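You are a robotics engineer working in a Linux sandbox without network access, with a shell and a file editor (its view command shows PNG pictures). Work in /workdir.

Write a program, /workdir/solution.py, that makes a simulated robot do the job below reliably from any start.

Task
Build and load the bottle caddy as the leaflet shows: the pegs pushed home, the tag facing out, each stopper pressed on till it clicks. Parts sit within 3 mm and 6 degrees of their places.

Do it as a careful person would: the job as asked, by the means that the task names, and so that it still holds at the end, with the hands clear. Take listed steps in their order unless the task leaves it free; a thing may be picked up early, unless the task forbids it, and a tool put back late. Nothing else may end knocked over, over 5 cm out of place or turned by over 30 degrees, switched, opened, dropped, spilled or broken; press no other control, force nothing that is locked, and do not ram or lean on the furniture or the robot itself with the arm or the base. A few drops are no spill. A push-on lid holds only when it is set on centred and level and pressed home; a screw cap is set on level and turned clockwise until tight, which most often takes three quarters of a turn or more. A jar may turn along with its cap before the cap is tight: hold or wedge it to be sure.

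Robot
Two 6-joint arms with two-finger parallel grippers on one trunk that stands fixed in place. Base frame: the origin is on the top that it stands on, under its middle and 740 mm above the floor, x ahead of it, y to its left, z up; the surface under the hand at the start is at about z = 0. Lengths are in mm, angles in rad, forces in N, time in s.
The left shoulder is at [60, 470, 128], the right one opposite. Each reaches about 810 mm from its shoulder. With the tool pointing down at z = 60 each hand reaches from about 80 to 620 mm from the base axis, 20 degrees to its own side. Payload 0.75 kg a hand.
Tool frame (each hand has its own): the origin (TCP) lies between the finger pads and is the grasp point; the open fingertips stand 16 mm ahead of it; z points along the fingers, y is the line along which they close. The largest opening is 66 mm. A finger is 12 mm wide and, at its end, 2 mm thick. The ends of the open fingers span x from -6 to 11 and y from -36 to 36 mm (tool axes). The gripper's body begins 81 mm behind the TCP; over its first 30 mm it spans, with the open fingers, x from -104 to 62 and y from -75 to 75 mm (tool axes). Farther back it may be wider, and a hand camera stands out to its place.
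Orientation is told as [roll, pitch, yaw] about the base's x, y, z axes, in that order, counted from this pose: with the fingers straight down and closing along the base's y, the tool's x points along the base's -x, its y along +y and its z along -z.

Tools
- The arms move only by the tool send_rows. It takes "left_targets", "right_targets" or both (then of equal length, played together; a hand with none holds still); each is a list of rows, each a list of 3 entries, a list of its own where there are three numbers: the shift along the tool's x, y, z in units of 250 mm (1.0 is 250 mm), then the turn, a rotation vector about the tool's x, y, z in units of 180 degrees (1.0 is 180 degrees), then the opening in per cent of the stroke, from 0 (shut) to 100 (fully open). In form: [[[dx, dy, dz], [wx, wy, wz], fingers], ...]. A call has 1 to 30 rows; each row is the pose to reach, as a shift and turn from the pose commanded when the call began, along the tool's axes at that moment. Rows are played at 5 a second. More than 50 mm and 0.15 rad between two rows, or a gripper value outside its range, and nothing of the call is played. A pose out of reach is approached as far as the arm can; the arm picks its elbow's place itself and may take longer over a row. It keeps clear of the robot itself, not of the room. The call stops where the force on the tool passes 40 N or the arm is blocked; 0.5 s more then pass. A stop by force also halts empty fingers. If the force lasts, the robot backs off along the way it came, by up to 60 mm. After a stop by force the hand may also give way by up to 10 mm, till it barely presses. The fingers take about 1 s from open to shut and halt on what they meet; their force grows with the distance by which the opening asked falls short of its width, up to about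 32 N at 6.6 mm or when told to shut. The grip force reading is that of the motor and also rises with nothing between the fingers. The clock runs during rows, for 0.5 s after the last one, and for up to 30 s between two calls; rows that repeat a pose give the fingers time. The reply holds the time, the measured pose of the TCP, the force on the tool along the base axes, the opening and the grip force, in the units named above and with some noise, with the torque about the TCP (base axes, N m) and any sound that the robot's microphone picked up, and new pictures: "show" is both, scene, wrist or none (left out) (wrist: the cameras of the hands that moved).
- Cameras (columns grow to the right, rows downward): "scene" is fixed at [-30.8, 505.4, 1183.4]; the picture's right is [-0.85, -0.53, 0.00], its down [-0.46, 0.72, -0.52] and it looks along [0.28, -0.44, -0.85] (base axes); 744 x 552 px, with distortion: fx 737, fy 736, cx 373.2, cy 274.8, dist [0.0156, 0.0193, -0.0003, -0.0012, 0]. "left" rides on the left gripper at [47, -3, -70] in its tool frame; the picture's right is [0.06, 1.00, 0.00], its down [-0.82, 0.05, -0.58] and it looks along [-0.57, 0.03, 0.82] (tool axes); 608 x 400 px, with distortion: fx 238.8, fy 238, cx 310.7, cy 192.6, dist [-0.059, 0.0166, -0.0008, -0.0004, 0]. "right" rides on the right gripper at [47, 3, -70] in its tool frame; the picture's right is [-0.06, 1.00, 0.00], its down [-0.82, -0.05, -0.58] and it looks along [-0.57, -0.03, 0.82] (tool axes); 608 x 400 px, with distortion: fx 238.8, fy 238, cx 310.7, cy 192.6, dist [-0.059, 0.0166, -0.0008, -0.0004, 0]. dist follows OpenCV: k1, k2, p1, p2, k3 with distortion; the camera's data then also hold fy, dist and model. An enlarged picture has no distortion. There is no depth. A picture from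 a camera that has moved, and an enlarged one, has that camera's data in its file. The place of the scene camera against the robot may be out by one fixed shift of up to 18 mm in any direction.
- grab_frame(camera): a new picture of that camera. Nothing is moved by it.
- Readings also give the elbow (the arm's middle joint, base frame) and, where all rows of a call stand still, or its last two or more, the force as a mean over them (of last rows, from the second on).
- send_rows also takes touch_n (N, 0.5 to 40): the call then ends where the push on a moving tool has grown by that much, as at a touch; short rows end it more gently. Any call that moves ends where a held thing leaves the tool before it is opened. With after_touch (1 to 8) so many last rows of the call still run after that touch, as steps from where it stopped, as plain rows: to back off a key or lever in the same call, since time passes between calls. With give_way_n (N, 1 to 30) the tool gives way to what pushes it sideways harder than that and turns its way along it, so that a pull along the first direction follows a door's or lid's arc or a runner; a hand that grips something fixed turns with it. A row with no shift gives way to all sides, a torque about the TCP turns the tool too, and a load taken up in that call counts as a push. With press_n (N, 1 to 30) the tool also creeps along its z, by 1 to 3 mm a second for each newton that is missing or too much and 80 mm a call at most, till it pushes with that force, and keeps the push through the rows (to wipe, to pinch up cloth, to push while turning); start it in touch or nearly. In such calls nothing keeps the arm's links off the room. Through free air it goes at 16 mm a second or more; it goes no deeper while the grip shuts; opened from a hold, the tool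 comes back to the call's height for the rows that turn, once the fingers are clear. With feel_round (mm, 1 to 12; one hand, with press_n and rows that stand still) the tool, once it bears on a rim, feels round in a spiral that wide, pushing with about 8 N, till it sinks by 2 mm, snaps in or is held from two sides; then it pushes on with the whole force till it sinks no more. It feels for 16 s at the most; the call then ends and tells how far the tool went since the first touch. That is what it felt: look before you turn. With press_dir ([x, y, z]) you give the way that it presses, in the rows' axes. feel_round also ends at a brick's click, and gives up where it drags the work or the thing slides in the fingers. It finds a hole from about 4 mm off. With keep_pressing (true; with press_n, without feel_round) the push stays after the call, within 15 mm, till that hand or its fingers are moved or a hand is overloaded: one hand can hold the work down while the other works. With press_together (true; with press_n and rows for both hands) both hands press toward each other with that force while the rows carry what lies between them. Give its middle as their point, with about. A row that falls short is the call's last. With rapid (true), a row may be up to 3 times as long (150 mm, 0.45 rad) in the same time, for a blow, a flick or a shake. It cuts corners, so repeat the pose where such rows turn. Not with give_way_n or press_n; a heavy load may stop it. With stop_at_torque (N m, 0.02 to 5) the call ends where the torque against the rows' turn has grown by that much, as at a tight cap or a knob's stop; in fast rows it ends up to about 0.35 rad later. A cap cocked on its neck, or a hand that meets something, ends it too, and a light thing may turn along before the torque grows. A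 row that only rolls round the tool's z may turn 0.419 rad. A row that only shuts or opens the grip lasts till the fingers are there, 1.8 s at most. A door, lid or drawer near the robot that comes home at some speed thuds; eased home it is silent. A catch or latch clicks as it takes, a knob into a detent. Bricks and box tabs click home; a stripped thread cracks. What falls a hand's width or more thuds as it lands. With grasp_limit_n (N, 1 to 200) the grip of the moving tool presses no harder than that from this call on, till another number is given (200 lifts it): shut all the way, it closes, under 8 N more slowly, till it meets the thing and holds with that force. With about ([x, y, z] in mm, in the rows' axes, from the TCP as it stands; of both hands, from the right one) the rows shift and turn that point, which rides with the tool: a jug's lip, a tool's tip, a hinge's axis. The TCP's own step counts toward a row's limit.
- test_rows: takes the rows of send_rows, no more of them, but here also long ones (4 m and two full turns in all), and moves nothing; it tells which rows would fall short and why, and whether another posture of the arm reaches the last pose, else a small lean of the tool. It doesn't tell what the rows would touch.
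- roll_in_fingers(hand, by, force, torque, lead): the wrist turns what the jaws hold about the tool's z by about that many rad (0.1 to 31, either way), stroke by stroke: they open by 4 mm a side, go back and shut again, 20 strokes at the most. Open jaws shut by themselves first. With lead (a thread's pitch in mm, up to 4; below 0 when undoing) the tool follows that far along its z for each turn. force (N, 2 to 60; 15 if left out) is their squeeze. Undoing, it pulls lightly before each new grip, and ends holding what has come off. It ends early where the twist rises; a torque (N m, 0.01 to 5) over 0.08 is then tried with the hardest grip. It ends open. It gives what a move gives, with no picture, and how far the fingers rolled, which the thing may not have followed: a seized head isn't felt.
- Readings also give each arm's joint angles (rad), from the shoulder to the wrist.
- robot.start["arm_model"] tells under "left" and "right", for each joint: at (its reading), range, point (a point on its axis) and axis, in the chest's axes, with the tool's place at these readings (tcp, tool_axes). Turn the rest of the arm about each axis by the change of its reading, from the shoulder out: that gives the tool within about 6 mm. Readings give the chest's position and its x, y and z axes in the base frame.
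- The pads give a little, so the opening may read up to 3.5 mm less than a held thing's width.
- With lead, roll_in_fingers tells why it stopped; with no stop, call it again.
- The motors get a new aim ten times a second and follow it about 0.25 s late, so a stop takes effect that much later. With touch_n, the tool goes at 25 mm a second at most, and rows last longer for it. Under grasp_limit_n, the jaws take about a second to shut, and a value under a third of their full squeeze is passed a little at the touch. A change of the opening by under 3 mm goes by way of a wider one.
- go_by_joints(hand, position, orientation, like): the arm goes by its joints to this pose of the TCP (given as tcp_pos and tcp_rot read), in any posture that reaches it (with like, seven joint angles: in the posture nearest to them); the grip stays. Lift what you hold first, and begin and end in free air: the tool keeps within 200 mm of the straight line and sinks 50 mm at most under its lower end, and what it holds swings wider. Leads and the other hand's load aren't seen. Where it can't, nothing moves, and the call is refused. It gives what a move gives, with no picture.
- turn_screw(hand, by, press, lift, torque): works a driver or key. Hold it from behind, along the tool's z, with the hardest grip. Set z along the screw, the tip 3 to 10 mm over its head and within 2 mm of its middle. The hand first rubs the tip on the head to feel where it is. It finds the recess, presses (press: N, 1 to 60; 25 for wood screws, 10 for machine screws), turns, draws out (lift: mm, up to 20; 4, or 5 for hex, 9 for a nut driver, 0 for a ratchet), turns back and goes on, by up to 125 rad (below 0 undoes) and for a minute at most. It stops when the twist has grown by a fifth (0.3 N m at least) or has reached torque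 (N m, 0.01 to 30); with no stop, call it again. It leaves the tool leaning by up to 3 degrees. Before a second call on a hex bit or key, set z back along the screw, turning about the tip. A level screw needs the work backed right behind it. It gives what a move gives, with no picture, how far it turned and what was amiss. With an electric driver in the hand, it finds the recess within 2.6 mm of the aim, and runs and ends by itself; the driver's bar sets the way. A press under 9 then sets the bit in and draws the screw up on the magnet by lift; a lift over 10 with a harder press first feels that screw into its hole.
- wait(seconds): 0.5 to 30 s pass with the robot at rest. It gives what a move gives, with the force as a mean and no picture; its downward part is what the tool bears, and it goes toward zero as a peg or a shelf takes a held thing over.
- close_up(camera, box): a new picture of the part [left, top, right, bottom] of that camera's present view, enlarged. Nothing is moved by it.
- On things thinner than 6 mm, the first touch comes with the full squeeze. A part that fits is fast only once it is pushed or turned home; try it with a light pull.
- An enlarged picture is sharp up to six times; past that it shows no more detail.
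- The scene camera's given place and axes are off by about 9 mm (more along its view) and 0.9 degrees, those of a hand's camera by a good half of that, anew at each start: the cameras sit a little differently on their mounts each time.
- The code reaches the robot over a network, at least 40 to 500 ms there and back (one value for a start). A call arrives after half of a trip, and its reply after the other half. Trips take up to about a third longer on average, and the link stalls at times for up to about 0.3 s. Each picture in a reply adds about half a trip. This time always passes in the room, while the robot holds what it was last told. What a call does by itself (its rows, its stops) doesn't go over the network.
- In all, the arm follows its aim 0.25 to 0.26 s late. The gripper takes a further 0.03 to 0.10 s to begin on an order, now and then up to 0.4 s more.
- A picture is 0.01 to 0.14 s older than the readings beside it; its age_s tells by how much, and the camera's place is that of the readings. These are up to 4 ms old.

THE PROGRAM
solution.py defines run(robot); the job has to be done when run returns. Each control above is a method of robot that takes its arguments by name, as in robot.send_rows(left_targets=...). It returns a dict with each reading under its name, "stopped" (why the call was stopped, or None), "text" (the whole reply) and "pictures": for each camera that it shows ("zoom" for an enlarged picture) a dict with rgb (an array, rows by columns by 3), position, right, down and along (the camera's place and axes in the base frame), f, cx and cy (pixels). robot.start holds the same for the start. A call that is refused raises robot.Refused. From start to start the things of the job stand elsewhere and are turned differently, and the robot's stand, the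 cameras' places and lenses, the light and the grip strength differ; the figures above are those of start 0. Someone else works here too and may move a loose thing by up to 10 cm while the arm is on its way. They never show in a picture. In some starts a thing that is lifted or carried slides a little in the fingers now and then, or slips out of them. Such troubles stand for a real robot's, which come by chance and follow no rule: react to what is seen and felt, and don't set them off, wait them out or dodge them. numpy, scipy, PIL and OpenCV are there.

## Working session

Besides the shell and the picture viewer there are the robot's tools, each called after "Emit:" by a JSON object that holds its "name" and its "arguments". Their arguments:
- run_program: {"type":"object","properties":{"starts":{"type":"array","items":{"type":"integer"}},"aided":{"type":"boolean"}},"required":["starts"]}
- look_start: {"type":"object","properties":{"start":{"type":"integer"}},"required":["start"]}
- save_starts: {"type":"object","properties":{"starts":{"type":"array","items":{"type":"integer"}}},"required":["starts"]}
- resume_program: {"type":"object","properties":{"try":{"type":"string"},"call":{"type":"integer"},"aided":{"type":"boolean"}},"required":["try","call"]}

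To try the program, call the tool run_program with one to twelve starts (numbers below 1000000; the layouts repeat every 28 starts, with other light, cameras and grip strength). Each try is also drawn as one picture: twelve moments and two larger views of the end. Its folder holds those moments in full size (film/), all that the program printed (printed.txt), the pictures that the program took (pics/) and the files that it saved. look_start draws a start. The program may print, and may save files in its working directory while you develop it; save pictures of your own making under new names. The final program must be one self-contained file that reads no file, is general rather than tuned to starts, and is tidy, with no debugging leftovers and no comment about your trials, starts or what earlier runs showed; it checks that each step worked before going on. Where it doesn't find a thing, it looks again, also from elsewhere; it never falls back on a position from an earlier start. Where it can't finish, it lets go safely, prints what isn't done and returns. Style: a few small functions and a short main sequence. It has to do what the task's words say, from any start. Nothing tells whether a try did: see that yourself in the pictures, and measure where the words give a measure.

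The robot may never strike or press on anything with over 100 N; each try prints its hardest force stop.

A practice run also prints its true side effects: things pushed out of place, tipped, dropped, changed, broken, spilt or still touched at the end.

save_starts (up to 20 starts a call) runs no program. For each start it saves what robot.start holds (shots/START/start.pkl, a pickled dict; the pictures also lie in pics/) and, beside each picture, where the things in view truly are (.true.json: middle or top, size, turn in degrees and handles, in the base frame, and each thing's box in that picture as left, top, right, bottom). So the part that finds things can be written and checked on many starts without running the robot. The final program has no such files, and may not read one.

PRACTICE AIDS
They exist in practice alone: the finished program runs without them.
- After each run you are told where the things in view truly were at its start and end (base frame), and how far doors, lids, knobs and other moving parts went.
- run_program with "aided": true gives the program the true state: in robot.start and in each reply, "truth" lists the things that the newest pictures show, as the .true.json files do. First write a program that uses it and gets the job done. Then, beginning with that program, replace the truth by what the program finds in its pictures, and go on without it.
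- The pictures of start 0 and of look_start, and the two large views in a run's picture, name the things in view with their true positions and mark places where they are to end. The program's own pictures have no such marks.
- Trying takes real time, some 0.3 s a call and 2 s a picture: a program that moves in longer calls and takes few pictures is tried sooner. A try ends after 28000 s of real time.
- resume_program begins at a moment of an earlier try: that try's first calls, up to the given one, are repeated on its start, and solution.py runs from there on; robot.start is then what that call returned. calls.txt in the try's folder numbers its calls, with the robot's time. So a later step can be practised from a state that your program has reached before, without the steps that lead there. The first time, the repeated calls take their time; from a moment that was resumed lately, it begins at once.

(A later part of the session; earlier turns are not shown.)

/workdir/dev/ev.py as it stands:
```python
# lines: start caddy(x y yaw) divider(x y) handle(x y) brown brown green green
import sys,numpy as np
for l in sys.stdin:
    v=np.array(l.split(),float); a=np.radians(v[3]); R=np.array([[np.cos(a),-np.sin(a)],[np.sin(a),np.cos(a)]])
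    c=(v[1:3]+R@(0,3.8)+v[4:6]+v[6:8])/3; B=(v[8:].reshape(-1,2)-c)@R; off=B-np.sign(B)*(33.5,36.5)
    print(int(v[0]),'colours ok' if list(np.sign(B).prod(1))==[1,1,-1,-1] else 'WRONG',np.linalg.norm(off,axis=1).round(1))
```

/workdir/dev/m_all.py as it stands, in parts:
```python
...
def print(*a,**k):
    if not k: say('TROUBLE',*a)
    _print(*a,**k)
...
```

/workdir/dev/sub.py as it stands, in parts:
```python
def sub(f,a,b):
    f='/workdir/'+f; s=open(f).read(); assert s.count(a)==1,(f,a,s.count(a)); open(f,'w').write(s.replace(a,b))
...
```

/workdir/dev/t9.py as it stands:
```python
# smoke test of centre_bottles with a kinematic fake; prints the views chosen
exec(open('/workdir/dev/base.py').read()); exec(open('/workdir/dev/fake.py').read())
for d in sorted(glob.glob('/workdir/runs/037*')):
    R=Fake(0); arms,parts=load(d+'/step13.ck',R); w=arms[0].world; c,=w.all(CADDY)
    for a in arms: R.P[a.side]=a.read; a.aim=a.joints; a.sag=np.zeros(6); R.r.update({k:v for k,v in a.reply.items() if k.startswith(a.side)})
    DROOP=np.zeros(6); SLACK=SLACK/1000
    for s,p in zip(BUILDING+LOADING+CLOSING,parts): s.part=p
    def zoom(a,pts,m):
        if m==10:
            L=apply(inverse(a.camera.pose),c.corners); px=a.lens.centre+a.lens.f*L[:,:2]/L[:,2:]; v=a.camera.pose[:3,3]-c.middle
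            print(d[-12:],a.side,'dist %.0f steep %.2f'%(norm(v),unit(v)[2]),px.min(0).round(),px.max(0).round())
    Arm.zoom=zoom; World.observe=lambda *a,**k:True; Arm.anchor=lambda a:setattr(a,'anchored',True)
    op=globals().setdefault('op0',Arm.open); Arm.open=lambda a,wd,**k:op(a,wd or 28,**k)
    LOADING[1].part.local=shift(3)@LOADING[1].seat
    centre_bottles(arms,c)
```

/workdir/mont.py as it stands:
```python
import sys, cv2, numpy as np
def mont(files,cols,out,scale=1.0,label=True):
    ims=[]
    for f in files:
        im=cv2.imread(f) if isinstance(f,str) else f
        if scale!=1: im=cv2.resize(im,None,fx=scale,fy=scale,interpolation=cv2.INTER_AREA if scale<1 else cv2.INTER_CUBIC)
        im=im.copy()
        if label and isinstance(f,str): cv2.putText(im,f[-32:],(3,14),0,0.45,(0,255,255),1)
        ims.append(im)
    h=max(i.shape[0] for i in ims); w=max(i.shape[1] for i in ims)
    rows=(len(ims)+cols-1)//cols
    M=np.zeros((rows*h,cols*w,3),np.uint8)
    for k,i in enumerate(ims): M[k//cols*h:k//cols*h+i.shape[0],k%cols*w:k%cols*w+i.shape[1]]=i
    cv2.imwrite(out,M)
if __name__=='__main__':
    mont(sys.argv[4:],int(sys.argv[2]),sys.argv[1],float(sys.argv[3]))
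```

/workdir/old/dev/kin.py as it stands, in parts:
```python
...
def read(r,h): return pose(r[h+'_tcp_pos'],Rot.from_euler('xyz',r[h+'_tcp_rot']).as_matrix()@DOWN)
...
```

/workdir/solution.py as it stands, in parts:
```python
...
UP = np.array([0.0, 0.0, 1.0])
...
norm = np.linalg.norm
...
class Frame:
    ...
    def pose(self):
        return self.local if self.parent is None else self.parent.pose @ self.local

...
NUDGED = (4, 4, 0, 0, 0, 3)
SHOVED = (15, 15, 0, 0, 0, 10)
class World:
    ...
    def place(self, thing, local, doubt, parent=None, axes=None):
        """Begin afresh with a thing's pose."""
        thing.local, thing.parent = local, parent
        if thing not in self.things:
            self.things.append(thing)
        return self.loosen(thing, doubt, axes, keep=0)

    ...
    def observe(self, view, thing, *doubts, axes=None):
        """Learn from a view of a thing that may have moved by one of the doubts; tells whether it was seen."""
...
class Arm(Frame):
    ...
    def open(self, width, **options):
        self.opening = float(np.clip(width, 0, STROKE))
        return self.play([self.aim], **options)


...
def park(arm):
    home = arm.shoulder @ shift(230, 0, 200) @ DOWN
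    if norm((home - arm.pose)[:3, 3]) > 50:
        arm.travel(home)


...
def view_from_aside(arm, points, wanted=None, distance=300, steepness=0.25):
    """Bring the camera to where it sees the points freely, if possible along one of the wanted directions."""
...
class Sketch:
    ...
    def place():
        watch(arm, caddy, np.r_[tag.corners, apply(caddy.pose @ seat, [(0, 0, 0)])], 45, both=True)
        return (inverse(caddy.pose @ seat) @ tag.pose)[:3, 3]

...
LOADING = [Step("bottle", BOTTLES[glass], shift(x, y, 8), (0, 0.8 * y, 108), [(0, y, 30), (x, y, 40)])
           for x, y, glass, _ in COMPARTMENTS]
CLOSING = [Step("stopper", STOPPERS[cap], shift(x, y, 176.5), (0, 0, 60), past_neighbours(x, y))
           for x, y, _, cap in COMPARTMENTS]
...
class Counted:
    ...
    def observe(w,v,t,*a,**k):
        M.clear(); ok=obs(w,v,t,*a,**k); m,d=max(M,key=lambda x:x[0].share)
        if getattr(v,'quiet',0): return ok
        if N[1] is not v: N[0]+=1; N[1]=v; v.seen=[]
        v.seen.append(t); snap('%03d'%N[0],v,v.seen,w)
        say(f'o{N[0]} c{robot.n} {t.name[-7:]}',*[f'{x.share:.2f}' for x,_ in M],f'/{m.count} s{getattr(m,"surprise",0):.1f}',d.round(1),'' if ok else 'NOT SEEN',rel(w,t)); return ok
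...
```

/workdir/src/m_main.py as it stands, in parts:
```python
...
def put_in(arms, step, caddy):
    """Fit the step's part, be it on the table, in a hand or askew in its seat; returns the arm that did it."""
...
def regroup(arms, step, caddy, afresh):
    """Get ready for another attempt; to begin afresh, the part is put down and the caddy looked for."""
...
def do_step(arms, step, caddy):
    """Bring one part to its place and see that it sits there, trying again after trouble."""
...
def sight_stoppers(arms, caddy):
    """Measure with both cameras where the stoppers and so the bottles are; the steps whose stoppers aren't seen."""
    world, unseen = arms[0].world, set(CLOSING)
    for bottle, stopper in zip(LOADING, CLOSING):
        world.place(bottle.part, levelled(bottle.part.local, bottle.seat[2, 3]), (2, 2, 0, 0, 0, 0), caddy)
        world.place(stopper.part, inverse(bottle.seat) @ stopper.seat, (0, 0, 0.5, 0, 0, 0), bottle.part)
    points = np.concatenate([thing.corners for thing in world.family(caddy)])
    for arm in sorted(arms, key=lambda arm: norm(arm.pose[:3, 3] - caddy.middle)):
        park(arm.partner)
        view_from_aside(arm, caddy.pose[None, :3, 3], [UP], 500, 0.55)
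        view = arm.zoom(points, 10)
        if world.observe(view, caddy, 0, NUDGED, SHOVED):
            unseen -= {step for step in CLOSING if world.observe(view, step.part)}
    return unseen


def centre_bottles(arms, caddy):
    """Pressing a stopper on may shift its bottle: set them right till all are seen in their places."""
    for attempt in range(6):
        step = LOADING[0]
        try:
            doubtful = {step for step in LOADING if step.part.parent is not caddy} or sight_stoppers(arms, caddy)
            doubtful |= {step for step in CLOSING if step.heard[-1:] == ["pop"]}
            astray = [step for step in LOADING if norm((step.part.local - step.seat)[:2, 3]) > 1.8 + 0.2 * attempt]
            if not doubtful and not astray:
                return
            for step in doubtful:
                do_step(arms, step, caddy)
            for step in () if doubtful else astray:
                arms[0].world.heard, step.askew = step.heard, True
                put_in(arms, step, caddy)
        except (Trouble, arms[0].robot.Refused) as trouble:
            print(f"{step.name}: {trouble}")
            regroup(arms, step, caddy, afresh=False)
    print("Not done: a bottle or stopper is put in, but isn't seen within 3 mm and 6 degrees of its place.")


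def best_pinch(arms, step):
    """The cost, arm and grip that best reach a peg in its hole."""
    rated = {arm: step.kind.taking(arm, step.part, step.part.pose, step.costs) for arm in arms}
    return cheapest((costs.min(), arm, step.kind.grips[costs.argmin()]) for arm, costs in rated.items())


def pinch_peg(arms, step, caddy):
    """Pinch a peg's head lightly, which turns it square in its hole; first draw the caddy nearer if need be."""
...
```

```bash
cd /workdir && python3 - <<'E'
exec(open('dev/sub.py').read())
s=open('src/m_main.py').read()
a=s.index('    for arm in sorted(arms, key=lambda arm: norm(arm.pose[:3, 3] - caddy.middle)):\n        park(arm.partner)'); b=s.index('def best_pinch')
s=s[:a]+'''    for arm in sorted(arms, key=lambda arm: norm(arm.pose[:3, 3] - caddy.middle)):
        with suppress(Trouble):
            park(arm.partner)
            view_from_aside(arm, caddy.pose[None, :3, 3], [UP], 500, 0.55)
            view = arm.zoom(points, 10)
            if world.observe(view, caddy, 0, NUDGED, SHOVED):
                unseen -= {step for step in CLOSING if world.observe(view, step.part)}
    return unseen


def reset_bottle(arms, step, caddy):
    """Grip a bottle below its stopper and set it in the middle of its compartment."""
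    arms[0].world.heard, step.askew = step.heard, True
    try:
        put_in(arms, step, caddy)
    except (Trouble, arms[0].robot.Refused) as trouble:
        print(f"{step.name}: {trouble}")
        regroup(arms, step, caddy, afresh=False)
        do_step(arms, step, caddy)


def check_bottles(arms, caddy):
    """Pressing a stopper on may shift its bottle: set them right till all are seen in their places."""
    for leeway in np.linspace(1.8, 2.8, 6):
        unseen = sight_stoppers(arms, caddy)
        doubtful = [step for step in CLOSING if step in unseen or step.heard[-1:] == ["pop"]]
        astray = [step for step in LOADING if norm((step.part.local - step.seat)[:2, 3]) > leeway]
        if not doubtful and not astray:
            return
        for step in doubtful:
            do_step(arms, step, caddy)
        for step in astray:
            reset_bottle(arms, step, caddy)
    print("Not done: a bottle or stopper is put in, but isn't seen within 3 mm and 6 degrees of its place.")


'''+s[b:]
s=s.replace('centre_bottles(arms, caddy)','check_bottles(arms, caddy)')
open('src/m_main.py','w').write(s)
E
sed -i 's/centre_bottles/check_bottles/' dev/m_all.py dev/t9.py; python3 dev/t9.py 2>&1 | tail -3; ./build.sh; awk 'length>120' src/*; python3 dev/unused.py; grep -n "truth\|pickle\|open('\|DEV" solution.py; wc -l solution.py; mkdir -p keep; cp solution.py keep/clean_1500.py; rm -rf keep/src_1500; cp -r src keep/src_1500
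```

```text
037_start287 right dist 384 steep 0.92 [246. -17.] [393. 153.]
037_start287 left dist 382 steep 0.96 [223. -33.] [389. 163.]
037_start287 right dist 400 steep 0.90 [243.   3.] [392. 165.]
unused ['_', 'run']
undefined {'trouble', 'reason', 'refusal'}
long slot_in 53
long insert_peg 47
spread ['axes']
finger_edges ['others']
long route 32
2310 solution.py
```

Emit:
{"name": "run_program", "arguments": {"starts": [297,298,299,300,301,303,306,308,310,314,317,322]}}

```text
start 297: the program ran to its end; ended at 1100 s after 654 calls; force stops 0; side effects: none; picture: runs/039_start297/film.png
truly, at the start (base frame, mm): bottle caddy middle [158.0, -20.0, 43.0], turned 77.0 degrees; cross divider middle [295.0, 221.0, 41.0], turned 16.0 degrees; handle board middle [348.0, 236.0, 92.0], turned -74.0 degrees; chalk tag middle [248.0, 208.0, 39.0], turned -74.0 degrees; locking peg middle [172.0, 290.0, 9.0], turned 100.0 degrees; locking peg middle [268.0, 357.0, 9.0], turned 88.0 degrees; small brown bottle middle [292.0, -232.0, 89.0], turned -80.0 degrees; small brown bottle middle [260.0, -504.0, 89.0], turned -84.0 degrees; small green bottle middle [321.0, 76.0, 89.0], turned -166.0 degrees; small green bottle middle [424.0, -490.0, 89.0], turned 170.0 degrees; yellow stopper middle [331.0, -132.0, 14.0], turned -111.0 degrees; yellow stopper middle [44.0, -330.0, 14.0], turned 159.0 degrees; white stopper middle [436.0, -331.0, 14.0], turned 157.0 degrees; white stopper middle [397.0, -224.0, 14.0], turned -144.0 degrees; thermometer block middle [288.0, 725.0, 33.0], turned -90.0 degrees; slotted board stand middle [300.0, 223.0, 15.0], turned -74.0 degrees
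truly, at the end (base frame, mm): bottle caddy middle [171.0, -25.0, 43.0], turned 63.0 degrees; cross divider middle [167.0, -22.0, 41.0], turned 63.0 degrees; handle board middle [168.0, -23.0, 92.0], turned -116.0 degrees; chalk tag middle [239.0, -59.0, 53.0], turned 63.0 degrees; locking peg middle [200.0, 44.0, 68.0], turned -116.0 degrees; locking peg middle [134.0, -90.0, 68.0], turned 64.0 degrees; small brown bottle middle [151.0, 25.0, 97.0], turned -37.0 degrees; small brown bottle middle [186.0, -68.0, 97.0], turned -8.0 degrees; small green bottle middle [119.0, -38.0, 97.0], turned 168.0 degrees; small green bottle middle [215.0, -8.0, 97.0], turned -115.0 degrees; yellow stopper middle [151.0, 25.0, 191.0], turned -17.0 degrees; yellow stopper middle [186.0, -68.0, 191.0], turned 21.0 degrees; white stopper middle [215.0, -8.0, 191.0], turned -67.0 degrees; white stopper middle [119.0, -38.0, 191.0], turned -33.0 degrees; stopper block middle [288.0, -415.0, 8.0], turned -90.0 degrees; thermometer block middle [288.0, 725.0, 33.0], turned -90.0 degrees

start 298: the program ran to its end; ended at 1073 s after 620 calls; force stops 0; side effects: none; picture: runs/039_start298/film.png
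truly, at the start (base frame, mm): bottle caddy middle [154.0, 46.0, 43.0], turned 90.0 degrees; cross divider middle [330.0, 241.0, 41.0], turned -38.0 degrees; handle board middle [373.0, 207.0, 92.0], turned -128.0 degrees; chalk tag middle [291.0, 271.0, 39.0], turned -128.0 degrees; locking peg middle [294.0, 381.0, 9.0], turned -130.0 degrees; locking peg middle [34.0, 145.0, 9.0], turned -6.0 degrees; small brown bottle middle [299.0, -3.0, 89.0], turned -59.0 degrees; small brown bottle middle [329.0, -91.0, 89.0], turned 173.0 degrees; small green bottle middle [100.0, -178.0, 89.0], turned 5.0 degrees; small green bottle middle [399.0, -280.0, 89.0], turned -56.0 degrees; yellow stopper middle [177.0, -255.0, 14.0], turned -169.0 degrees; yellow stopper middle [272.0, -488.0, 14.0], turned 87.0 degrees; white stopper middle [5.0, -307.0, 14.0], turned -4.0 degrees; white stopper middle [267.0, -313.0, 14.0], turned 72.0 degrees; slotted board stand middle [333.0, 238.0, 15.0], turned -128.0 degrees; leaflet middle [544.0, 6.0, 133.0], turned -90.0 degrees
truly, at the end (base frame, mm): bottle caddy middle [155.0, 46.0, 43.0], turned 89.0 degrees; cross divider middle [151.0, 46.0, 41.0], turned 89.0 degrees; handle board middle [151.0, 46.0, 92.0], turned -90.0 degrees; chalk tag middle [231.0, 45.0, 53.0], turned 89.0 degrees; locking peg middle [152.0, 121.0, 68.0], turned -91.0 degrees; locking peg middle [150.0, -29.0, 68.0], turned 89.0 degrees; small brown bottle middle [115.0, 79.0, 97.0], turned -41.0 degrees; small brown bottle middle [188.0, 13.0, 97.0], turned -172.0 degrees; small green bottle middle [115.0, 14.0, 97.0], turned 9.0 degrees; small green bottle middle [188.0, 79.0, 97.0], turned -22.0 degrees; yellow stopper middle [115.0, 79.0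, 191.0], turned 124.0 degrees; yellow stopper middle [188.0, 13.0, 191.0], turned 17.0 degrees; white stopper middle [115.0, 14.0, 191.0], turned -178.0 degrees; white stopper middle [188.0, 79.0, 191.0], turned -159.0 degrees; stopper block middle [238.0, -415.0, 8.0], turned -90.0 degrees; dial thermometer middle [238.0, 725.0, 43.0], turned -90.0 degrees

start 299: the program ran to its end; ended at 1315 s after 708 calls; force stops 1, the hardest at 40 N; side effects: none; picture: runs/039_start299/film.png
truly, at the start (base frame, mm): bottle caddy middle [245.0, -20.0, 43.0], turned 6.0 degrees; cross divider middle [214.0, 176.0, 41.0], turned -3.0 degrees; handle board middle [269.0, 173.0, 92.0], turned -93.0 degrees; chalk tag middle [165.0, 179.0, 39.0], turned -93.0 degrees; locking peg middle [328.0, 372.0, 9.0], turned -52.0 degrees; locking peg middle [450.0, 248.0, 9.0], turned 115.0 degrees; small brown bottle middle [96.0, -161.0, 89.0], turned -93.0 degrees; small brown bottle middle [450.0, -143.0, 89.0], turned -151.0 degrees; small green bottle middle [522.0, -393.0, 89.0], turned 23.0 degrees; small green bottle middle [335.0, -200.0, 89.0], turned -24.0 degrees; yellow stopper middle [384.0, -430.0, 14.0], turned -109.0 degrees; yellow stopper middle [172.0, -231.0, 14.0], turned -170.0 degrees; white stopper middle [395.0, -32.0, 14.0], turned 105.0 degrees; white stopper middle [238.0, -232.0, 14.0], turned -130.0 degrees; stopper block middle [338.0, -365.0, 8.0], turned -90.0 degrees; slotted board stand middle [219.0, 176.0, 15.0], turned -93.0 degrees
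truly, at the end (base frame, mm): bottle caddy middle [237.0, -11.0, 43.0], turned 19.0 degrees; cross divider middle [235.0, -7.0, 41.0], turned 19.0 degrees; handle board middle [236.0, -7.0, 92.0], turned 19.0 degrees; chalk tag middle [261.0, -83.0, 53.0], turned 19.0 degrees; locking peg middle [165.0, -32.0, 68.0], turned 19.0 degrees; locking peg middle [306.0, 17.0, 68.0], turned -161.0 degrees; small brown bottle middle [255.0, 39.0, 97.0], turned -77.0 degrees; small brown bottle middle [217.0, -51.0, 97.0], turned -94.0 degrees; small green bottle middle [191.0, 17.0, 97.0], turned 86.0 degrees; small green bottle middle [278.0, -29.0, 97.0], turned -4.0 degrees; yellow stopper middle [255.0, 39.0, 191.0], turned 52.0 degrees; yellow stopper middle [217.0, -51.0, 191.0], turned 93.0 degrees; white stopper middle [278.0, -29.0, 191.0], turned 108.0 degrees; white stopper middle [191.0, 17.0, 191.0], turned 1.0 degrees; stopper block middle [338.0, -365.0, 8.0], turned -90.0 degrees; dial thermometer middle [338.0, 775.0, 43.0], turned -90.0 degrees

start 300: the program ran to its end; ended at 1203 s after 664 calls; force stops 0; side effects: none; picture: runs/039_start300/film.png
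truly, at the start (base frame, mm): bottle caddy middle [336.0, 9.0, 43.0], turned -108.0 degrees; cross divider middle [340.0, 285.0, 41.0], turned -19.0 degrees; handle board middle [392.0, 267.0, 92.0], turned -109.0 degrees; chalk tag middle [293.0, 302.0, 39.0], turned -109.0 degrees; locking peg middle [506.0, 327.0, 9.0], turned -56.0 degrees; locking peg middle [178.0, 301.0, 9.0], turned -33.0 degrees; small brown bottle middle [320.0, -152.0, 89.0], turned 175.0 degrees; small brown bottle middle [164.0, -84.0, 89.0], turned -130.0 degrees; small green bottle middle [487.0, -255.0, 89.0], turned -24.0 degrees; small green bottle middle [164.0, -330.0, 89.0], turned -98.0 degrees; yellow stopper middle [379.0, -244.0, 14.0], turned 166.0 degrees; yellow stopper middle [462.0, -159.0, 14.0], turned 94.0 degrees; white stopper middle [185.0, -223.0, 14.0], turned -82.0 degrees; white stopper middle [480.0, 60.0, 14.0], turned 143.0 degrees; slotted board stand middle [345.0, 284.0, 15.0], turned -109.0 degrees; stopper block middle [338.0, -365.0, 8.0], turned -90.0 degrees
truly, at the end (base frame, mm): bottle caddy middle [343.0, 56.0, 43.0], turned -125.0 degrees; cross divider middle [346.0, 53.0, 41.0], turned -125.0 degrees; handle board middle [346.0, 53.0, 92.0], turned -126.0 degrees; chalk tag middle [280.0, 100.0, 53.0], turned -125.0 degrees; locking peg middle [389.0, 115.0, 68.0], turned -125.0 degrees; locking peg middle [303.0, -7.0, 68.0], turned 55.0 degrees; small brown bottle middle [355.0, 4.0, 97.0], turned 160.0 degrees; small brown bottle middle [334.0, 101.0, 97.0], turned -74.0 degrees; small green bottle middle [395.0, 61.0, 97.0], turned -9.0 degrees; small green bottle middle [296.0, 47.0, 97.0], turned -41.0 degrees; yellow stopper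 middle [334.0, 101.0, 191.0], turned -84.0 degrees; yellow stopper middle [355.0, 4.0, 191.0], turned 52.0 degrees; white stopper middle [395.0, 61.0, 191.0], turned -163.0 degrees; white stopper middle [296.0, 47.0, 191.0], turned 70.0 degrees; stopper block middle [338.0, -365.0, 8.0], turned -90.0 degrees; slotted board stand middle [341.0, 285.0, 15.0], turned -110.0 degrees

start 301: the program ran to its end; ended at 1286 s after 784 calls; force stops 0; side effects: none; picture: runs/039_start301/film.png
truly, at the start (base frame, mm): bottle caddy middle [199.0, 54.0, 43.0], turned 37.0 degrees; cross divider middle [323.0, 293.0, 41.0], turned 9.0 degrees; handle board middle [377.0, 301.0, 92.0], turned -81.0 degrees; chalk tag middle [274.0, 285.0, 39.0], turned -81.0 degrees; locking peg middle [107.0, 273.0, 9.0], turned -161.0 degrees; locking peg middle [261.0, 463.0, 9.0], turned -41.0 degrees; small brown bottle middle [359.0, -136.0, 89.0], turned 89.0 degrees; small brown bottle middle [536.0, -184.0, 89.0], turned -165.0 degrees; small green bottle middle [432.0, -426.0, 89.0], turned -26.0 degrees; small green bottle middle [383.0, -9.0, 89.0], turned -58.0 degrees; yellow stopper middle [300.0, -206.0, 14.0], turned 154.0 degrees; yellow stopper middle [167.0, -117.0, 14.0], turned -88.0 degrees; white stopper middle [347.0, -432.0, 14.0], turned -52.0 degrees; white stopper middle [271.0, -145.0, 14.0], turned -120.0 degrees; stopper block middle [264.0, -272.0, 8.0], turned -114.0 degrees; leaflet middle [592.0, 90.0, 133.0], turned -90.0 degrees
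truly, at the end (base frame, mm): bottle caddy middle [194.0, 43.0, 43.0], turned 39.0 degrees; cross divider middle [191.0, 46.0, 41.0], turned -141.0 degrees; handle board middle [192.0, 47.0, 92.0], turned -141.0 degrees; chalk tag middle [242.0, -15.0, 53.0], turned 39.0 degrees; locking peg middle [249.0, 94.0, 68.0], turned -141.0 degrees; locking peg middle [133.0, -1.0, 68.0], turned 39.0 degrees; small brown bottle middle [193.0, 96.0, 97.0], turned 131.0 degrees; small brown bottle middle [188.0, -3.0, 97.0], turned -98.0 degrees; small green bottle middle [240.0, 40.0, 97.0], turned 34.0 degrees; small green bottle middle [140.0, 54.0, 97.0], turned -87.0 degrees; yellow stopper middle [188.0, -3.0, 191.0], turned 139.0 degrees; yellow stopper middle [193.0, 96.0, 191.0], turned -151.0 degrees; white stopper middle [140.0, 54.0, 191.0], turned -89.0 degrees; white stopper middle [240.0, 40.0, 191.0], turned 176.0 degrees; slotted board stand middle [321.0, 293.0, 15.0], turned -82.0 degrees; stopper block middle [264.0, -272.0, 8.0], turned -114.0 degrees

start 303: the program ran to its end; ended at 1091 s after 699 calls; force stops 0; side effects: none; picture: runs/039_start303/film.png
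truly, at the start (base frame, mm): bottle caddy middle [221.0, -48.0, 43.0], turned -138.0 degrees; cross divider middle [439.0, 264.0, 41.0], turned 12.0 degrees; handle board middle [493.0, 275.0, 92.0], turned -78.0 degrees; chalk tag middle [391.0, 253.0, 39.0], turned -78.0 degrees; locking peg middle [430.0, 47.0, 9.0], turned -174.0 degrees; locking peg middle [352.0, 470.0, 9.0], turned 159.0 degrees; small brown bottle middle [420.0, -179.0, 89.0], turned -40.0 degrees; small brown bottle middle [124.0, -309.0, 89.0], turned -104.0 degrees; small green bottle middle [427.0, -35.0, 89.0], turned -116.0 degrees; small green bottle middle [468.0, -279.0, 89.0], turned 116.0 degrees; yellow stopper middle [243.0, -272.0, 14.0], turned -91.0 degrees; yellow stopper middle [298.0, -436.0, 14.0], turned 155.0 degrees; white stopper middle [355.0, -304.0, 14.0], turned -159.0 degrees; white stopper middle [583.0, -270.0, 14.0], turned -161.0 degrees; stopper block middle [338.0, -365.0, 8.0], turned -90.0 degrees; slotted board stand middle [444.0, 265.0, 15.0], turned -78.0 degrees
truly, at the end (base frame, mm): bottle caddy middle [222.0, -42.0, 43.0], turned -141.0 degrees; cross divider middle [225.0, -45.0, 41.0], turned 39.0 degrees; handle board middle [225.0, -45.0, 92.0], turned -141.0 degrees; chalk tag middle [175.0, 18.0, 53.0], turned -141.0 degrees; locking peg middle [167.0, -92.0, 68.0], turned 39.0 degrees; locking peg middle [283.0, 3.0, 68.0], turned -142.0 degrees; small brown bottle middle [228.0, 5.0, 97.0], turned -7.0 degrees; small brown bottle middle [222.0, -94.0, 97.0], turned -112.0 degrees; small green bottle middle [176.0, -38.0, 97.0], turned -117.0 degrees; small green bottle middle [274.0, -52.0, 97.0], turned 150.0 degrees; yellow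 stopper middle [228.0, 5.0, 191.0], turned 48.0 degrees; yellow stopper middle [222.0, -94.0, 191.0], turned -37.0 degrees; white stopper middle [274.0, -52.0, 191.0], turned 149.0 degrees; white stopper middle [176.0, -38.0, 191.0], turned -107.0 degrees; stopper block middle [338.0, -365.0, 8.0], turned -90.0 degrees; slotted board stand middle [439.0, 264.0, 15.0], turned -78.0 degrees

start 306: the program ran to its end; ended at 1198 s after 651 calls; force stops 0; side effects: none; picture: runs/039_start306/film.png
truly, at the start (base frame, mm): bottle caddy middle [295.0, 59.0, 43.0], turned -75.0 degrees; cross divider middle [394.0, 258.0, 41.0], turned 5.0 degrees; handle board middle [449.0, 263.0, 92.0], turned -85.0 degrees; chalk tag middle [345.0, 254.0, 39.0], turned -85.0 degrees; locking peg middle [247.0, 430.0, 9.0], turned -16.0 degrees; small brown bottle middle [125.0, -45.0, 89.0], turned -15.0 degrees; small brown bottle middle [454.0, -117.0, 89.0], turned 68.0 degrees; small green bottle middle [195.0, -459.0, 89.0], turned -33.0 degrees; small green bottle middle [447.0, -271.0, 89.0], turned -16.0 degrees; yellow stopper middle [489.0, -345.0, 14.0], turned 82.0 degrees; yellow stopper middle [159.0, -198.0, 14.0], turned -80.0 degrees; white stopper middle [107.0, -153.0, 14.0], turned -122.0 degrees; white stopper middle [371.0, -231.0, 14.0], turned 170.0 degrees; stopper block middle [338.0, -365.0, 8.0], turned -90.0 degrees; slotted board stand middle [399.0, 259.0, 15.0], turned -85.0 degrees; leaflet middle [632.0, 58.0, 133.0], turned -85.0 degrees
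truly, at the end (base frame, mm): bottle caddy middle [301.0, 59.0, 43.0], turned -76.0 degrees; cross divider middle [305.0, 59.0, 41.0], turned 103.0 degrees; handle board middle [305.0, 60.0, 92.0], turned -76.0 degrees; chalk tag middle [228.0, 40.0, 53.0], turned -77.0 degrees; locking peg middle [323.0, -13.0, 68.0], turned 103.0 degrees; small brown bottle middle [262.0, 83.0, 97.0], turned 40.0 degrees; small brown bottle middle [349.0, 36.0, 97.0], turned 93.0 degrees; small green bottle middle [277.0, 19.0, 97.0], turned 83.0 degrees; small green bottle middle [332.0, 100.0, 97.0], turned 97.0 degrees; yellow stopper middle [262.0, 83.0, 191.0], turned 73.0 degrees; yellow stopper middle [349.0, 36.0, 191.0], turned 6.0 degrees; white stopper middle [332.0, 100.0, 191.0], turned -72.0 degrees; white stopper middle [277.0, 19.0, 191.0], turned -51.0 degrees; stopper block middle [338.0, -365.0, 8.0], turned -90.0 degrees; slotted board stand middle [394.0, 259.0, 15.0], turned -85.0 degrees; dial thermometer middle [338.0, 775.0, 43.0], turned -90.0 degrees

start 308: the program ran to its end; ended at 1249 s after 798 calls; force stops 0; side effects: none; picture: runs/039_start308/film.png
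truly, at the start (base frame, mm): bottle caddy middle [303.0, 1.0, 43.0], turned 67.0 degrees; cross divider middle [339.0, 215.0, 41.0], turned 2.0 degrees; handle board middle [394.0, 217.0, 92.0], turned -88.0 degrees; chalk tag middle [290.0, 213.0, 39.0], turned -88.0 degrees; locking peg middle [485.0, 134.0, 9.0], turned -25.0 degrees; locking peg middle [486.0, 227.0, 9.0], turned -27.0 degrees; small brown bottle middle [309.0, -170.0, 89.0], turned 133.0 degrees; small brown bottle middle [553.0, -291.0, 89.0], turned 74.0 degrees; small green bottle middle [358.0, -320.0, 89.0], turned 9.0 degrees; small green bottle middle [457.0, -133.0, 89.0], turned 166.0 degrees; yellow stopper middle [402.0, -494.0, 14.0], turned 35.0 degrees; yellow stopper middle [292.0, -271.0, 14.0], turned 45.0 degrees; white stopper middle [387.0, -250.0, 14.0], turned -138.0 degrees; white stopper middle [141.0, -87.0, 14.0], turned 58.0 degrees; slotted board stand middle [344.0, 215.0, 15.0], turned -88.0 degrees; stopper block middle [338.0, -415.0, 8.0], turned -90.0 degrees
truly, at the end (base frame, mm): bottle caddy middle [291.0, 24.0, 43.0], turned 60.0 degrees; cross divider middle [287.0, 26.0, 41.0], turned 60.0 degrees; handle board middle [287.0, 26.0, 92.0], turned -120.0 degrees; chalk tag middle [356.0, -14.0, 53.0], turned 60.0 degrees; locking peg middle [324.0, 91.0, 68.0], turned -120.0 degrees; locking peg middle [250.0, -40.0, 68.0], turned 60.0 degrees; small brown bottle middle [303.0, -21.0, 97.0], turned 146.0 degrees; small brown bottle middle [271.0, 73.0, 97.0], turned 166.0 degrees; small green bottle middle [239.0, 15.0, 97.0], turned 50.0 degrees; small green bottle middle [335.0, 36.0, 97.0], turned 164.0 degrees; yellow stopper middle [271.0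, 73.0, 191.0], turned -176.0 degrees; yellow stopper middle [303.0, -21.0, 191.0], turned -46.0 degrees; white stopper middle [335.0, 36.0, 191.0], turned -34.0 degrees; white stopper middle [239.0, 15.0, 191.0], turned -52.0 degrees; stopper block middle [338.0, -415.0, 8.0], turned -90.0 degrees; slotted board stand middle [339.0, 216.0, 15.0], turned -88.0 degrees
bottle: the brown bottle doesn't sit right
stopper: the white stopper was not where it had been

start 310: the program ran to its end; ended at 1233 s after 700 calls; force stops 0; side effects: none; picture: runs/039_start310/film.png
truly, at the start (base frame, mm): bottle caddy middle [187.0, 56.0, 43.0], turned -97.0 degrees; cross divider middle [261.0, 267.0, 41.0], turned -6.0 degrees; handle board middle [315.0, 262.0, 92.0], turned -96.0 degrees; chalk tag middle [212.0, 273.0, 39.0], turned -96.0 degrees; locking peg middle [37.0, 228.0, 9.0], turned 47.0 degrees; locking peg middle [64.0, 320.0, 9.0], turned -3.0 degrees; small brown bottle middle [315.0, -100.0, 89.0], turned -175.0 degrees; small brown bottle middle [67.0, -119.0, 89.0], turned -85.0 degrees; small green bottle middle [268.0, -242.0, 89.0], turned -67.0 degrees; small green bottle middle [350.0, -454.0, 89.0], turned 108.0 degrees; yellow stopper middle [525.0, -261.0, 14.0], turned -39.0 degrees; yellow stopper middle [231.0, -431.0, 14.0], turned -148.0 degrees; white stopper middle [196.0, -98.0, 14.0], turned -44.0 degrees; white stopper middle [417.0, -263.0, 14.0], turned 1.0 degrees; leaflet middle [484.0, 5.0, 133.0], turned -89.0 degrees; slotted board stand middle [266.0, 267.0, 15.0], turned -96.0 degrees
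truly, at the end (base frame, mm): bottle caddy middle [192.0, 54.0, 43.0], turned -97.0 degrees; cross divider middle [196.0, 54.0, 41.0], turned -97.0 degrees; handle board middle [196.0, 54.0, 92.0], turned -97.0 degrees; chalk tag middle [118.0, 64.0, 53.0], turned -97.0 degrees; locking peg middle [206.0, 127.0, 68.0], turned -97.0 degrees; locking peg middle [186.0, -21.0, 68.0], turned 83.0 degrees; small brown bottle middle [230.0, 17.0, 97.0], turned -174.0 degrees; small brown bottle middle [164.0, 90.0, 97.0], turned -38.0 degrees; small green bottle middle [237.0, 82.0, 97.0], turned -27.0 degrees; small green bottle middle [157.0, 25.0, 97.0], turned 167.0 degrees; yellow stopper middle [164.0, 90.0, 191.0], turned -27.0 degrees; yellow stopper middle [230.0, 17.0, 191.0], turned 123.0 degrees; white stopper middle [237.0, 82.0, 191.0], turned -112.0 degrees; white stopper middle [157.0, 25.0, 191.0], turned -4.0 degrees; stopper block middle [238.0, -365.0, 8.0], turned -90.0 degrees; slotted board stand middle [264.0, 267.0, 15.0], turned -96.0 degrees
bottle: the right arm was held up on its way: stopped in row 1 (right hand): the held thing left the tool; the commanded pose is now the measured one

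start 314: the program ran to its end; ended at 1277 s after 816 calls; force stops 0; side effects: none; picture: runs/039_start314/film.png
truly, at the start (base frame, mm): bottle caddy middle [384.0, 54.0, 43.0], turned 81.0 degrees; cross divider middle [333.0, 267.0, 41.0], turned 3.0 degrees; handle board middle [388.0, 270.0, 92.0], turned -87.0 degrees; chalk tag middle [284.0, 264.0, 39.0], turned -87.0 degrees; locking peg middle [311.0, 461.0, 9.0], turned -170.0 degrees; locking peg middle [498.0, 242.0, 9.0], turned 175.0 degrees; small brown bottle middle [151.0, -56.0, 89.0], turned -10.0 degrees; small brown bottle middle [317.0, -258.0, 89.0], turned 48.0 degrees; small green bottle middle [381.0, -129.0, 89.0], turned -95.0 degrees; small green bottle middle [476.0, -118.0, 89.0], turned -89.0 degrees; yellow stopper middle [158.0, -226.0, 14.0], turned -5.0 degrees; yellow stopper middle [402.0, -199.0, 14.0], turned 179.0 degrees; white stopper middle [146.0, -343.0, 14.0], turned 148.0 degrees; white stopper middle [307.0, -171.0, 14.0], turned 46.0 degrees; slotted board stand middle [338.0, 267.0, 15.0], turned -87.0 degrees; leaflet middle [647.0, 42.0, 133.0], turned -90.0 degrees
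truly, at the end (base frame, mm): bottle caddy middle [363.0, 75.0, 43.0], turned 70.0 degrees; cross divider middle [359.0, 76.0, 41.0], turned 70.0 degrees; handle board middle [359.0, 76.0, 92.0], turned -110.0 degrees; chalk tag middle [434.0, 48.0, 53.0], turned 70.0 degrees; locking peg middle [333.0, 6.0, 68.0], turned 69.0 degrees; locking peg middle [385.0, 146.0, 68.0], turned -110.0 degrees; small brown bottle middle [336.0, 119.0, 97.0], turned 28.0 degrees; small brown bottle middle [382.0, 33.0, 97.0], turned 55.0 degrees; small green bottle middle [406.0, 94.0, 97.0], turned -64.0 degrees; small green bottle middle [313.0, 57.0, 97.0], turned -65.0 degrees; yellow stopper middle [382.0, 33.0, 191.0], turned -102.0 degrees; yellow stopper middle [336.0, 119.0, 191.0], turned -82.0 degrees; white stopper middle [313.0, 57.0, 191.0], turned 6.0 degrees; white stopper middle [406.0, 94.0, 191.0], turned 34.0 degrees; stopper block middle [338.0, -365.0, 8.0], turned -90.0 degrees; slotted board stand middle [335.0, 267.0, 15.0], turned -86.0 degrees

start 317: the program ran to its end; ended at 1424 s after 766 calls; force stops 0; side effects: none; picture: runs/039_start317/film.png
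truly, at the start (base frame, mm): bottle caddy middle [379.0, 48.0, 43.0], turned 93.0 degrees; cross divider middle [292.0, 260.0, 41.0], turned 29.0 degrees; handle board middle [340.0, 287.0, 92.0], turned -61.0 degrees; chalk tag middle [249.0, 236.0, 39.0], turned -61.0 degrees; locking peg middle [297.0, 399.0, 9.0], turned 118.0 degrees; locking peg middle [445.0, 439.0, 9.0], turned 7.0 degrees; small brown bottle middle [455.0, -136.0, 89.0], turned -86.0 degrees; small brown bottle middle [313.0, -484.0, 89.0], turned -96.0 degrees; small green bottle middle [158.0, -353.0, 89.0], turned 95.0 degrees; small green bottle middle [426.0, -263.0, 89.0], turned -175.0 degrees; yellow stopper middle [235.0, -164.0, 14.0], turned -106.0 degrees; yellow stopper middle [306.0, -207.0, 14.0], turned -70.0 degrees; white stopper middle [245.0, -26.0, 14.0], turned -125.0 degrees; white stopper middle [334.0, -82.0, 14.0], turned -140.0 degrees; slotted board stand middle [297.0, 262.0, 15.0], turned -61.0 degrees; stopper block middle [338.0, -365.0, 8.0], turned -90.0 degrees
truly, at the end (base frame, mm): bottle caddy middle [365.0, 68.0, 43.0], turned 86.0 degrees; cross divider middle [361.0, 69.0, 41.0], turned -94.0 degrees; handle board middle [361.0, 69.0, 92.0], turned -93.0 degrees; chalk tag middle [440.0, 64.0, 53.0], turned 86.0 degrees; locking peg middle [356.0, -5.0, 68.0], turned 86.0 degrees; locking peg middle [365.0, 143.0, 68.0], turned -94.0 degrees; small brown bottle middle [326.0, 105.0, 97.0], turned -39.0 degrees; small brown bottle middle [396.0, 31.0, 97.0], turned -17.0 degrees; small green bottle middle [321.0, 39.0, 97.0], turned 135.0 degrees; small green bottle middle [400.0, 99.0, 97.0], turned -62.0 degrees; yellow stopper middle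 [326.0, 105.0, 191.0], turned -125.0 degrees; yellow stopper middle [396.0, 31.0, 191.0], turned -128.0 degrees; white stopper middle [400.0, 99.0, 191.0], turned 170.0 degrees; white stopper middle [321.0, 39.0, 191.0], turned 177.0 degrees; stopper block middle [338.0, -365.0, 8.0], turned -90.0 degrees; slotted board stand middle [296.0, 262.0, 15.0], turned -61.0 degrees
peg: the peg was not where it had been

start 322: the program ran to its end; ended at 1187 s after 668 calls; force stops 0; side effects: none; picture: runs/039_start322/film.png
truly, at the start (base frame, mm): bottle caddy middle [410.0, -52.0, 43.0], turned 145.0 degrees; cross divider middle [249.0, 175.0, 41.0], turned 36.0 degrees; handle board middle [294.0, 207.0, 92.0], turned -54.0 degrees; chalk tag middle [209.0, 146.0, 39.0], turned -54.0 degrees; locking peg middle [239.0, 334.0, 9.0], turned 160.0 degrees; locking peg middle [409.0, 307.0, 9.0], turned -126.0 degrees; small brown bottle middle [353.0, -217.0, 89.0], turned -61.0 degrees; small brown bottle middle [172.0, -244.0, 89.0], turned 98.0 degrees; small green bottle middle [341.0, -521.0, 89.0], turned 171.0 degrees; small green bottle middle [510.0, -327.0, 89.0], turned 45.0 degrees; yellow stopper middle [273.0, -481.0, 14.0], turned 28.0 degrees; yellow stopper middle [97.0, -288.0, 14.0], turned 36.0 degrees; white stopper middle [293.0, -293.0, 14.0], turned 88.0 degrees; white stopper middle [137.0, -58.0, 14.0], turned -112.0 degrees; stopper block middle [338.0, -415.0, 8.0], turned -90.0 degrees; dial thermometer middle [338.0, 725.0, 43.0], turned -90.0 degrees
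truly, at the end (base frame, mm): bottle caddy middle [364.0, -75.0, 43.0], turned 150.0 degrees; cross divider middle [362.0, -79.0, 41.0], turned -30.0 degrees; handle board middle [362.0, -79.0, 92.0], turned -30.0 degrees; chalk tag middle [402.0, -9.0, 53.0], turned 150.0 degrees; locking peg middle [428.0, -116.0, 68.0], turned 150.0 degrees; locking peg middle [297.0, -42.0, 68.0], turned -30.0 degrees; small brown bottle middle [410.0, -63.0, 97.0], turned -74.0 degrees; small brown bottle middle [315.0, -94.0, 97.0], turned 89.0 degrees; small green bottle middle [372.0, -127.0, 97.0], turned -140.0 degrees; small green bottle middle [351.0, -31.0, 97.0], turned 39.0 degrees; yellow stopper middle [410.0, -63.0, 191.0], turned -24.0 degrees; yellow stopper middle [315.0, -94.0, 191.0], turned 123.0 degrees; white stopper middle [372.0, -127.0, 191.0], turned -139.0 degrees; white stopper middle [351.0, -31.0, 191.0], turned 139.0 degrees; stopper block middle [338.0, -415.0, 8.0], turned -90.0 degrees; dial thermometer middle [338.0, 725.0, 43.0], turned -90.0 degrees
```

```bash
cd /workdir && python3 dev/ev.py <<'E'
297 171 -25 63 167 -22 168 -23 151 25 186 -68 119 -38 215 -8
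298 155 46 89 151 46 151 46 115 79 188 13 115 14 188 79
299 237 -11 19 235 -7 236 -7 255 39 217 -51 191 17 278 -29
300 343 56 -125 346 53 346 53 355 4 334 101 395 61 296 47
301 194 43 39 191 46 192 47 193 96 188 -3 240 40 140 54
303 222 -42 -141 225 -45 225 -45 228 5 222 -94 176 -38 274 -52
306 301 59 -76 305 59 305 60 262 83 349 36 277 19 332 100
308 291 24 60 287 26 287 26 303 -21 271 73 239 15 335 36
310 192 54 -97 196 54 196 54 230 17 164 90 237 82 157 25
314 363 75 70 359 76 359 76 336 119 382 33 406 94 313 57
317 365 68 86 361 69 361 69 326 105 396 31 321 39 400 99
322 364 -75 150 362 -79 362 -79 410 -63 315 -94 372 -127 351 -31
E
grep -n -i "force\|stop" runs/039_start299/calls.txt | head -5; head -3 runs/039_start299/calls.txt
rm -f v/a.png; python3 mont.py v/a.png 6 0.5 $(for d in runs/039*; do ls $d/pics/*.png | tail -2; done)
```

```text
297 colours ok [1.5 1.6 2.1 1.5]
298 colours ok [1.2 1.5 1.3 0.2]
299 colours ok [0.8 2.  1.2 2.1]
300 colours ok [1.9 1.5 1.2 1. ]
301 colours ok [1.6 0.5 1.1 2.6]
303 colours ok [0.6 0.5 0.4 0.3]
306 colours ok [0.7 0.6 0.9 1. ]
308 colours ok [1.  1.4 0.2 0.9]
310 colours ok [2.1 1.6 1.  1.4]
314 colours ok [1.1 0.9 1.6 0.4]
317 colours ok [1.  2.  1.7 0.7]
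322 colours ok [1.1 0.4 0.8 0.7]
1 1.1 s go_by_joints
2 3.0 s send_rows
3 4.0 s go_by_joints
```

View /workdir/v/a.png

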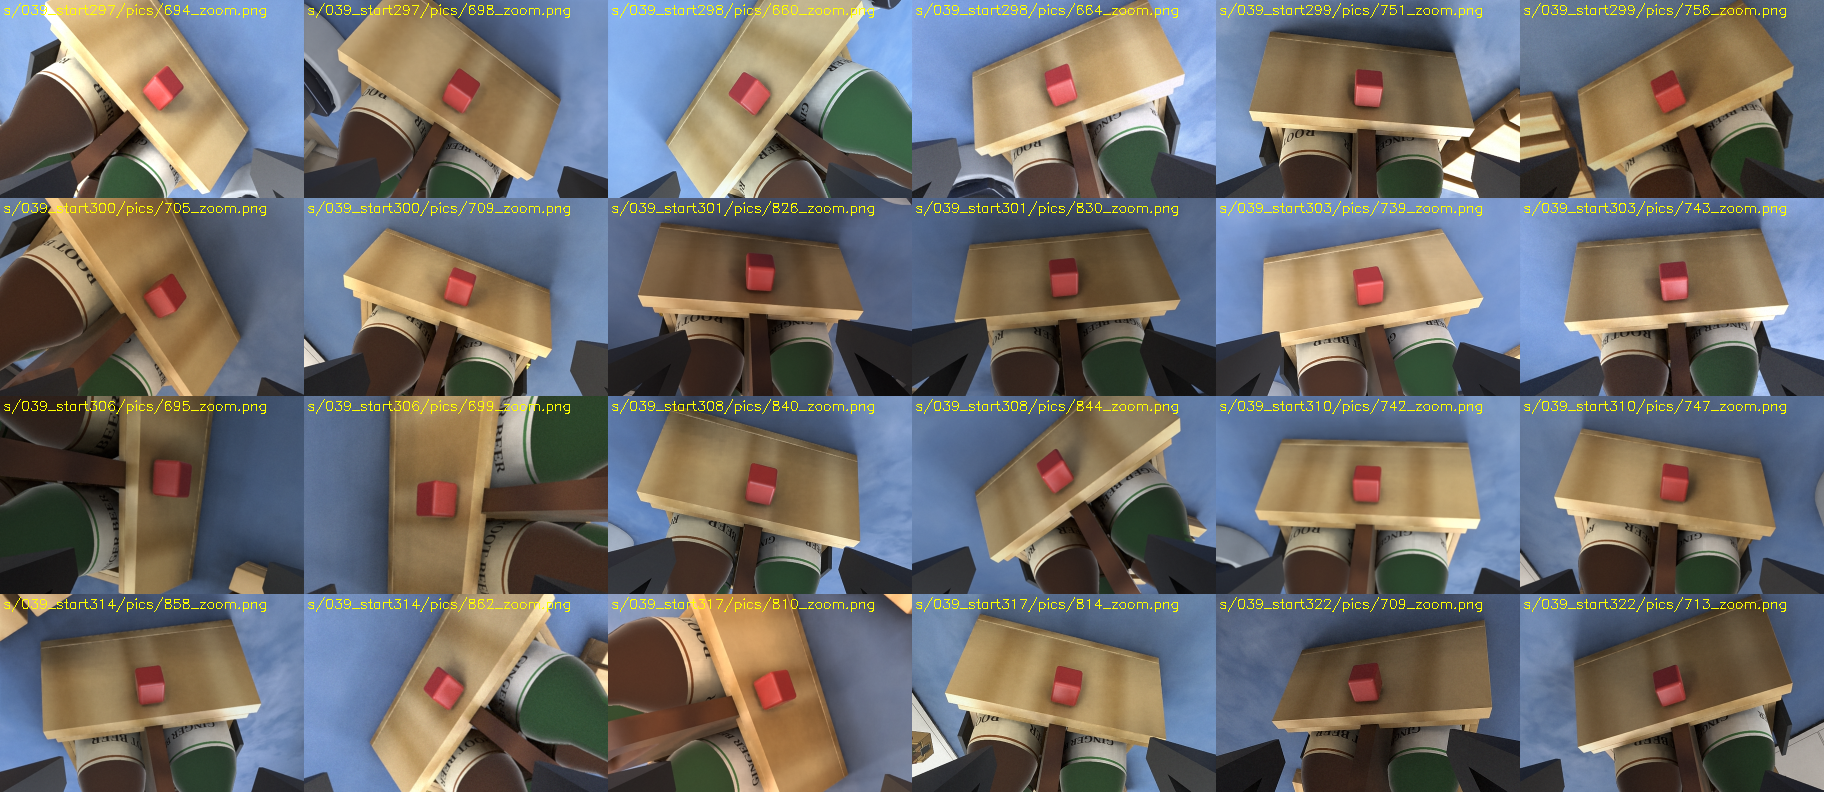

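```bash
cd /workdir && for f in runs/0[123]*/printed.txt; do grep -H -i -E "left the tool|slipped out|has slid" $f | cut -c1-130; done; ls -d runs/0[23]* | wc -l; tail -24 runs/038_start291/calls.txt | tr '\n' ';'; ls runs/038_start291/pics | grep png | tail -14 | tr '\n' ' '; grep -n "BOTTLES" src/b_shapes.py; sed -n '/^def bottle/,/^$/p' src/b_shapes.py; grep -n "def hand_balls" -A16 src/d_kinematics.py
```

```text
runs/020_start133/printed.txt:handle: the left arm was held up on its way: stopped in row 1 (left hand): the held thing left the t
runs/024_start163/printed.txt:divider: the left arm was held up on its way: stopped in row 1 (left hand): the held thing left the 
runs/024_start164/printed.txt:bottle: the right arm was held up on its way: stopped in row 1 (right hand): the held thing left the
runs/025_start172/printed.txt:divider: the divider has slipped out
runs/025_start174/printed.txt:divider: the divider has slipped out
runs/027_start238/printed.txt:handle: the handle has slipped out
runs/030_start257/printed.txt:bottle: the right arm was held up on its way: stopped in row 25 (right hand): the held thing left th
runs/037_start266/printed.txt:bottle: the brown bottle has slid in the fingers
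runs/037_start284/printed.txt:bottle: the left arm was held up on its way: stopped in row 9 (left hand): the held thing left the t
runs/038_start291/printed.txt:bottle: the right arm was held up on its way: stopped in row 9 (right hand): the held thing left the
runs/039_start310/printed.txt:bottle: the right arm was held up on its way: stopped in row 1 (right hand): the held thing left the
155
419 691.4 s send_rows;420 692.3 s send_rows;421 694.4 s send_rows;422 695.3 s go_by_joints;423 697.7 s send_rows;424 697.8 s grab_frame;425 698.1 s grab_frame;426 700.8 s send_rows;427 701.0 s grab_frame;428 703.9 s send_rows;429 704.1 s grab_frame;430 706.7 s send_rows;431 706.9 s grab_frame;432 710.2 s send_rows;433 710.4 s grab_frame;434 713.6 s send_rows;435 713.7 s grab_frame;436 718.8 s send_rows;437 723.8 s send_rows;438 724.0 s grab_frame;439 729.8 s send_rows;440 730.0 s grab_frame;441 730.2 s grab_frame;442 730.5 s grab_frame;450_zoom.png 452_zoom.png 457_zoom.png 463_scene.png 464_right.png 466_right.png 468_right.png 470_right.png 472_right.png 474_right.png 477_left.png 479_scene.png 480_left.png 481_right.png 167:BOTTLES = {glass: bottle_shape(glass) for glass in (BROWN, GREEN)}
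def bottle_shape(glass):
    return Shape(profile=[(0, 0, glass), (26, 0, glass), (27.5, 2.5, glass), (27.6, 55.4, glass), (27.9, 95.3, WHITE),
                          (26.7, 101, glass), (24.1, 110, glass), (15.3, 126.5, glass), (12, 163, glass),
                          (13.3, 165, glass), (13.3, 177.8, glass), (0, 177.8, glass)])

62:def hand_balls(opening):
63-    """Balls (x, y, z, radius) that cover the fingers, rail, cameras and wrist."""
64-    finger = [(0, 1, 14, 2), (6, 1, 14, 2), (-1, 3, 7, 3.5), (6, 3, 7, 3.5), (-3, 5, -1, 5), (7, 5, -1, 5),
65-              (-5, 8, -12, 7), (9, 8, -12, 7), (-8, 12, -26, 10), (11, 12, -26, 10),
66-              (-14, 18, -48, 16), (15, 18, -48, 16), (0, 20, -68, 20)]
67-    balls = [(x, side * (y + opening / 2), z, r) for x, y, z, r in finger for side in (1, -1)]
68-    balls += [(x, y, -93, 16) for x in (-18, 12) for y in (-62, -37, -12, 12, 37, 62)]
69-    balls += [(50, 0, -78, 17), (-86, 0, -117, 28), (-50, 0, -125, 24), (-10, 0, -120, 30),
70-              (0, 0, -155, 38), (0, 0, -200, 36)]
71-    return np.array(balls, float)
72-
73-
74-def shape_balls(shape):
75-    """Balls that roughly fill a shape that is carried."""
76-    balls = list(np.insert(shape.points[::len(shape.points) // 70 + 1], 3, 0.5, axis=1))
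77-    if len(shape.profile):
78-        radii, heights = shape.profile[:, :2].T
```

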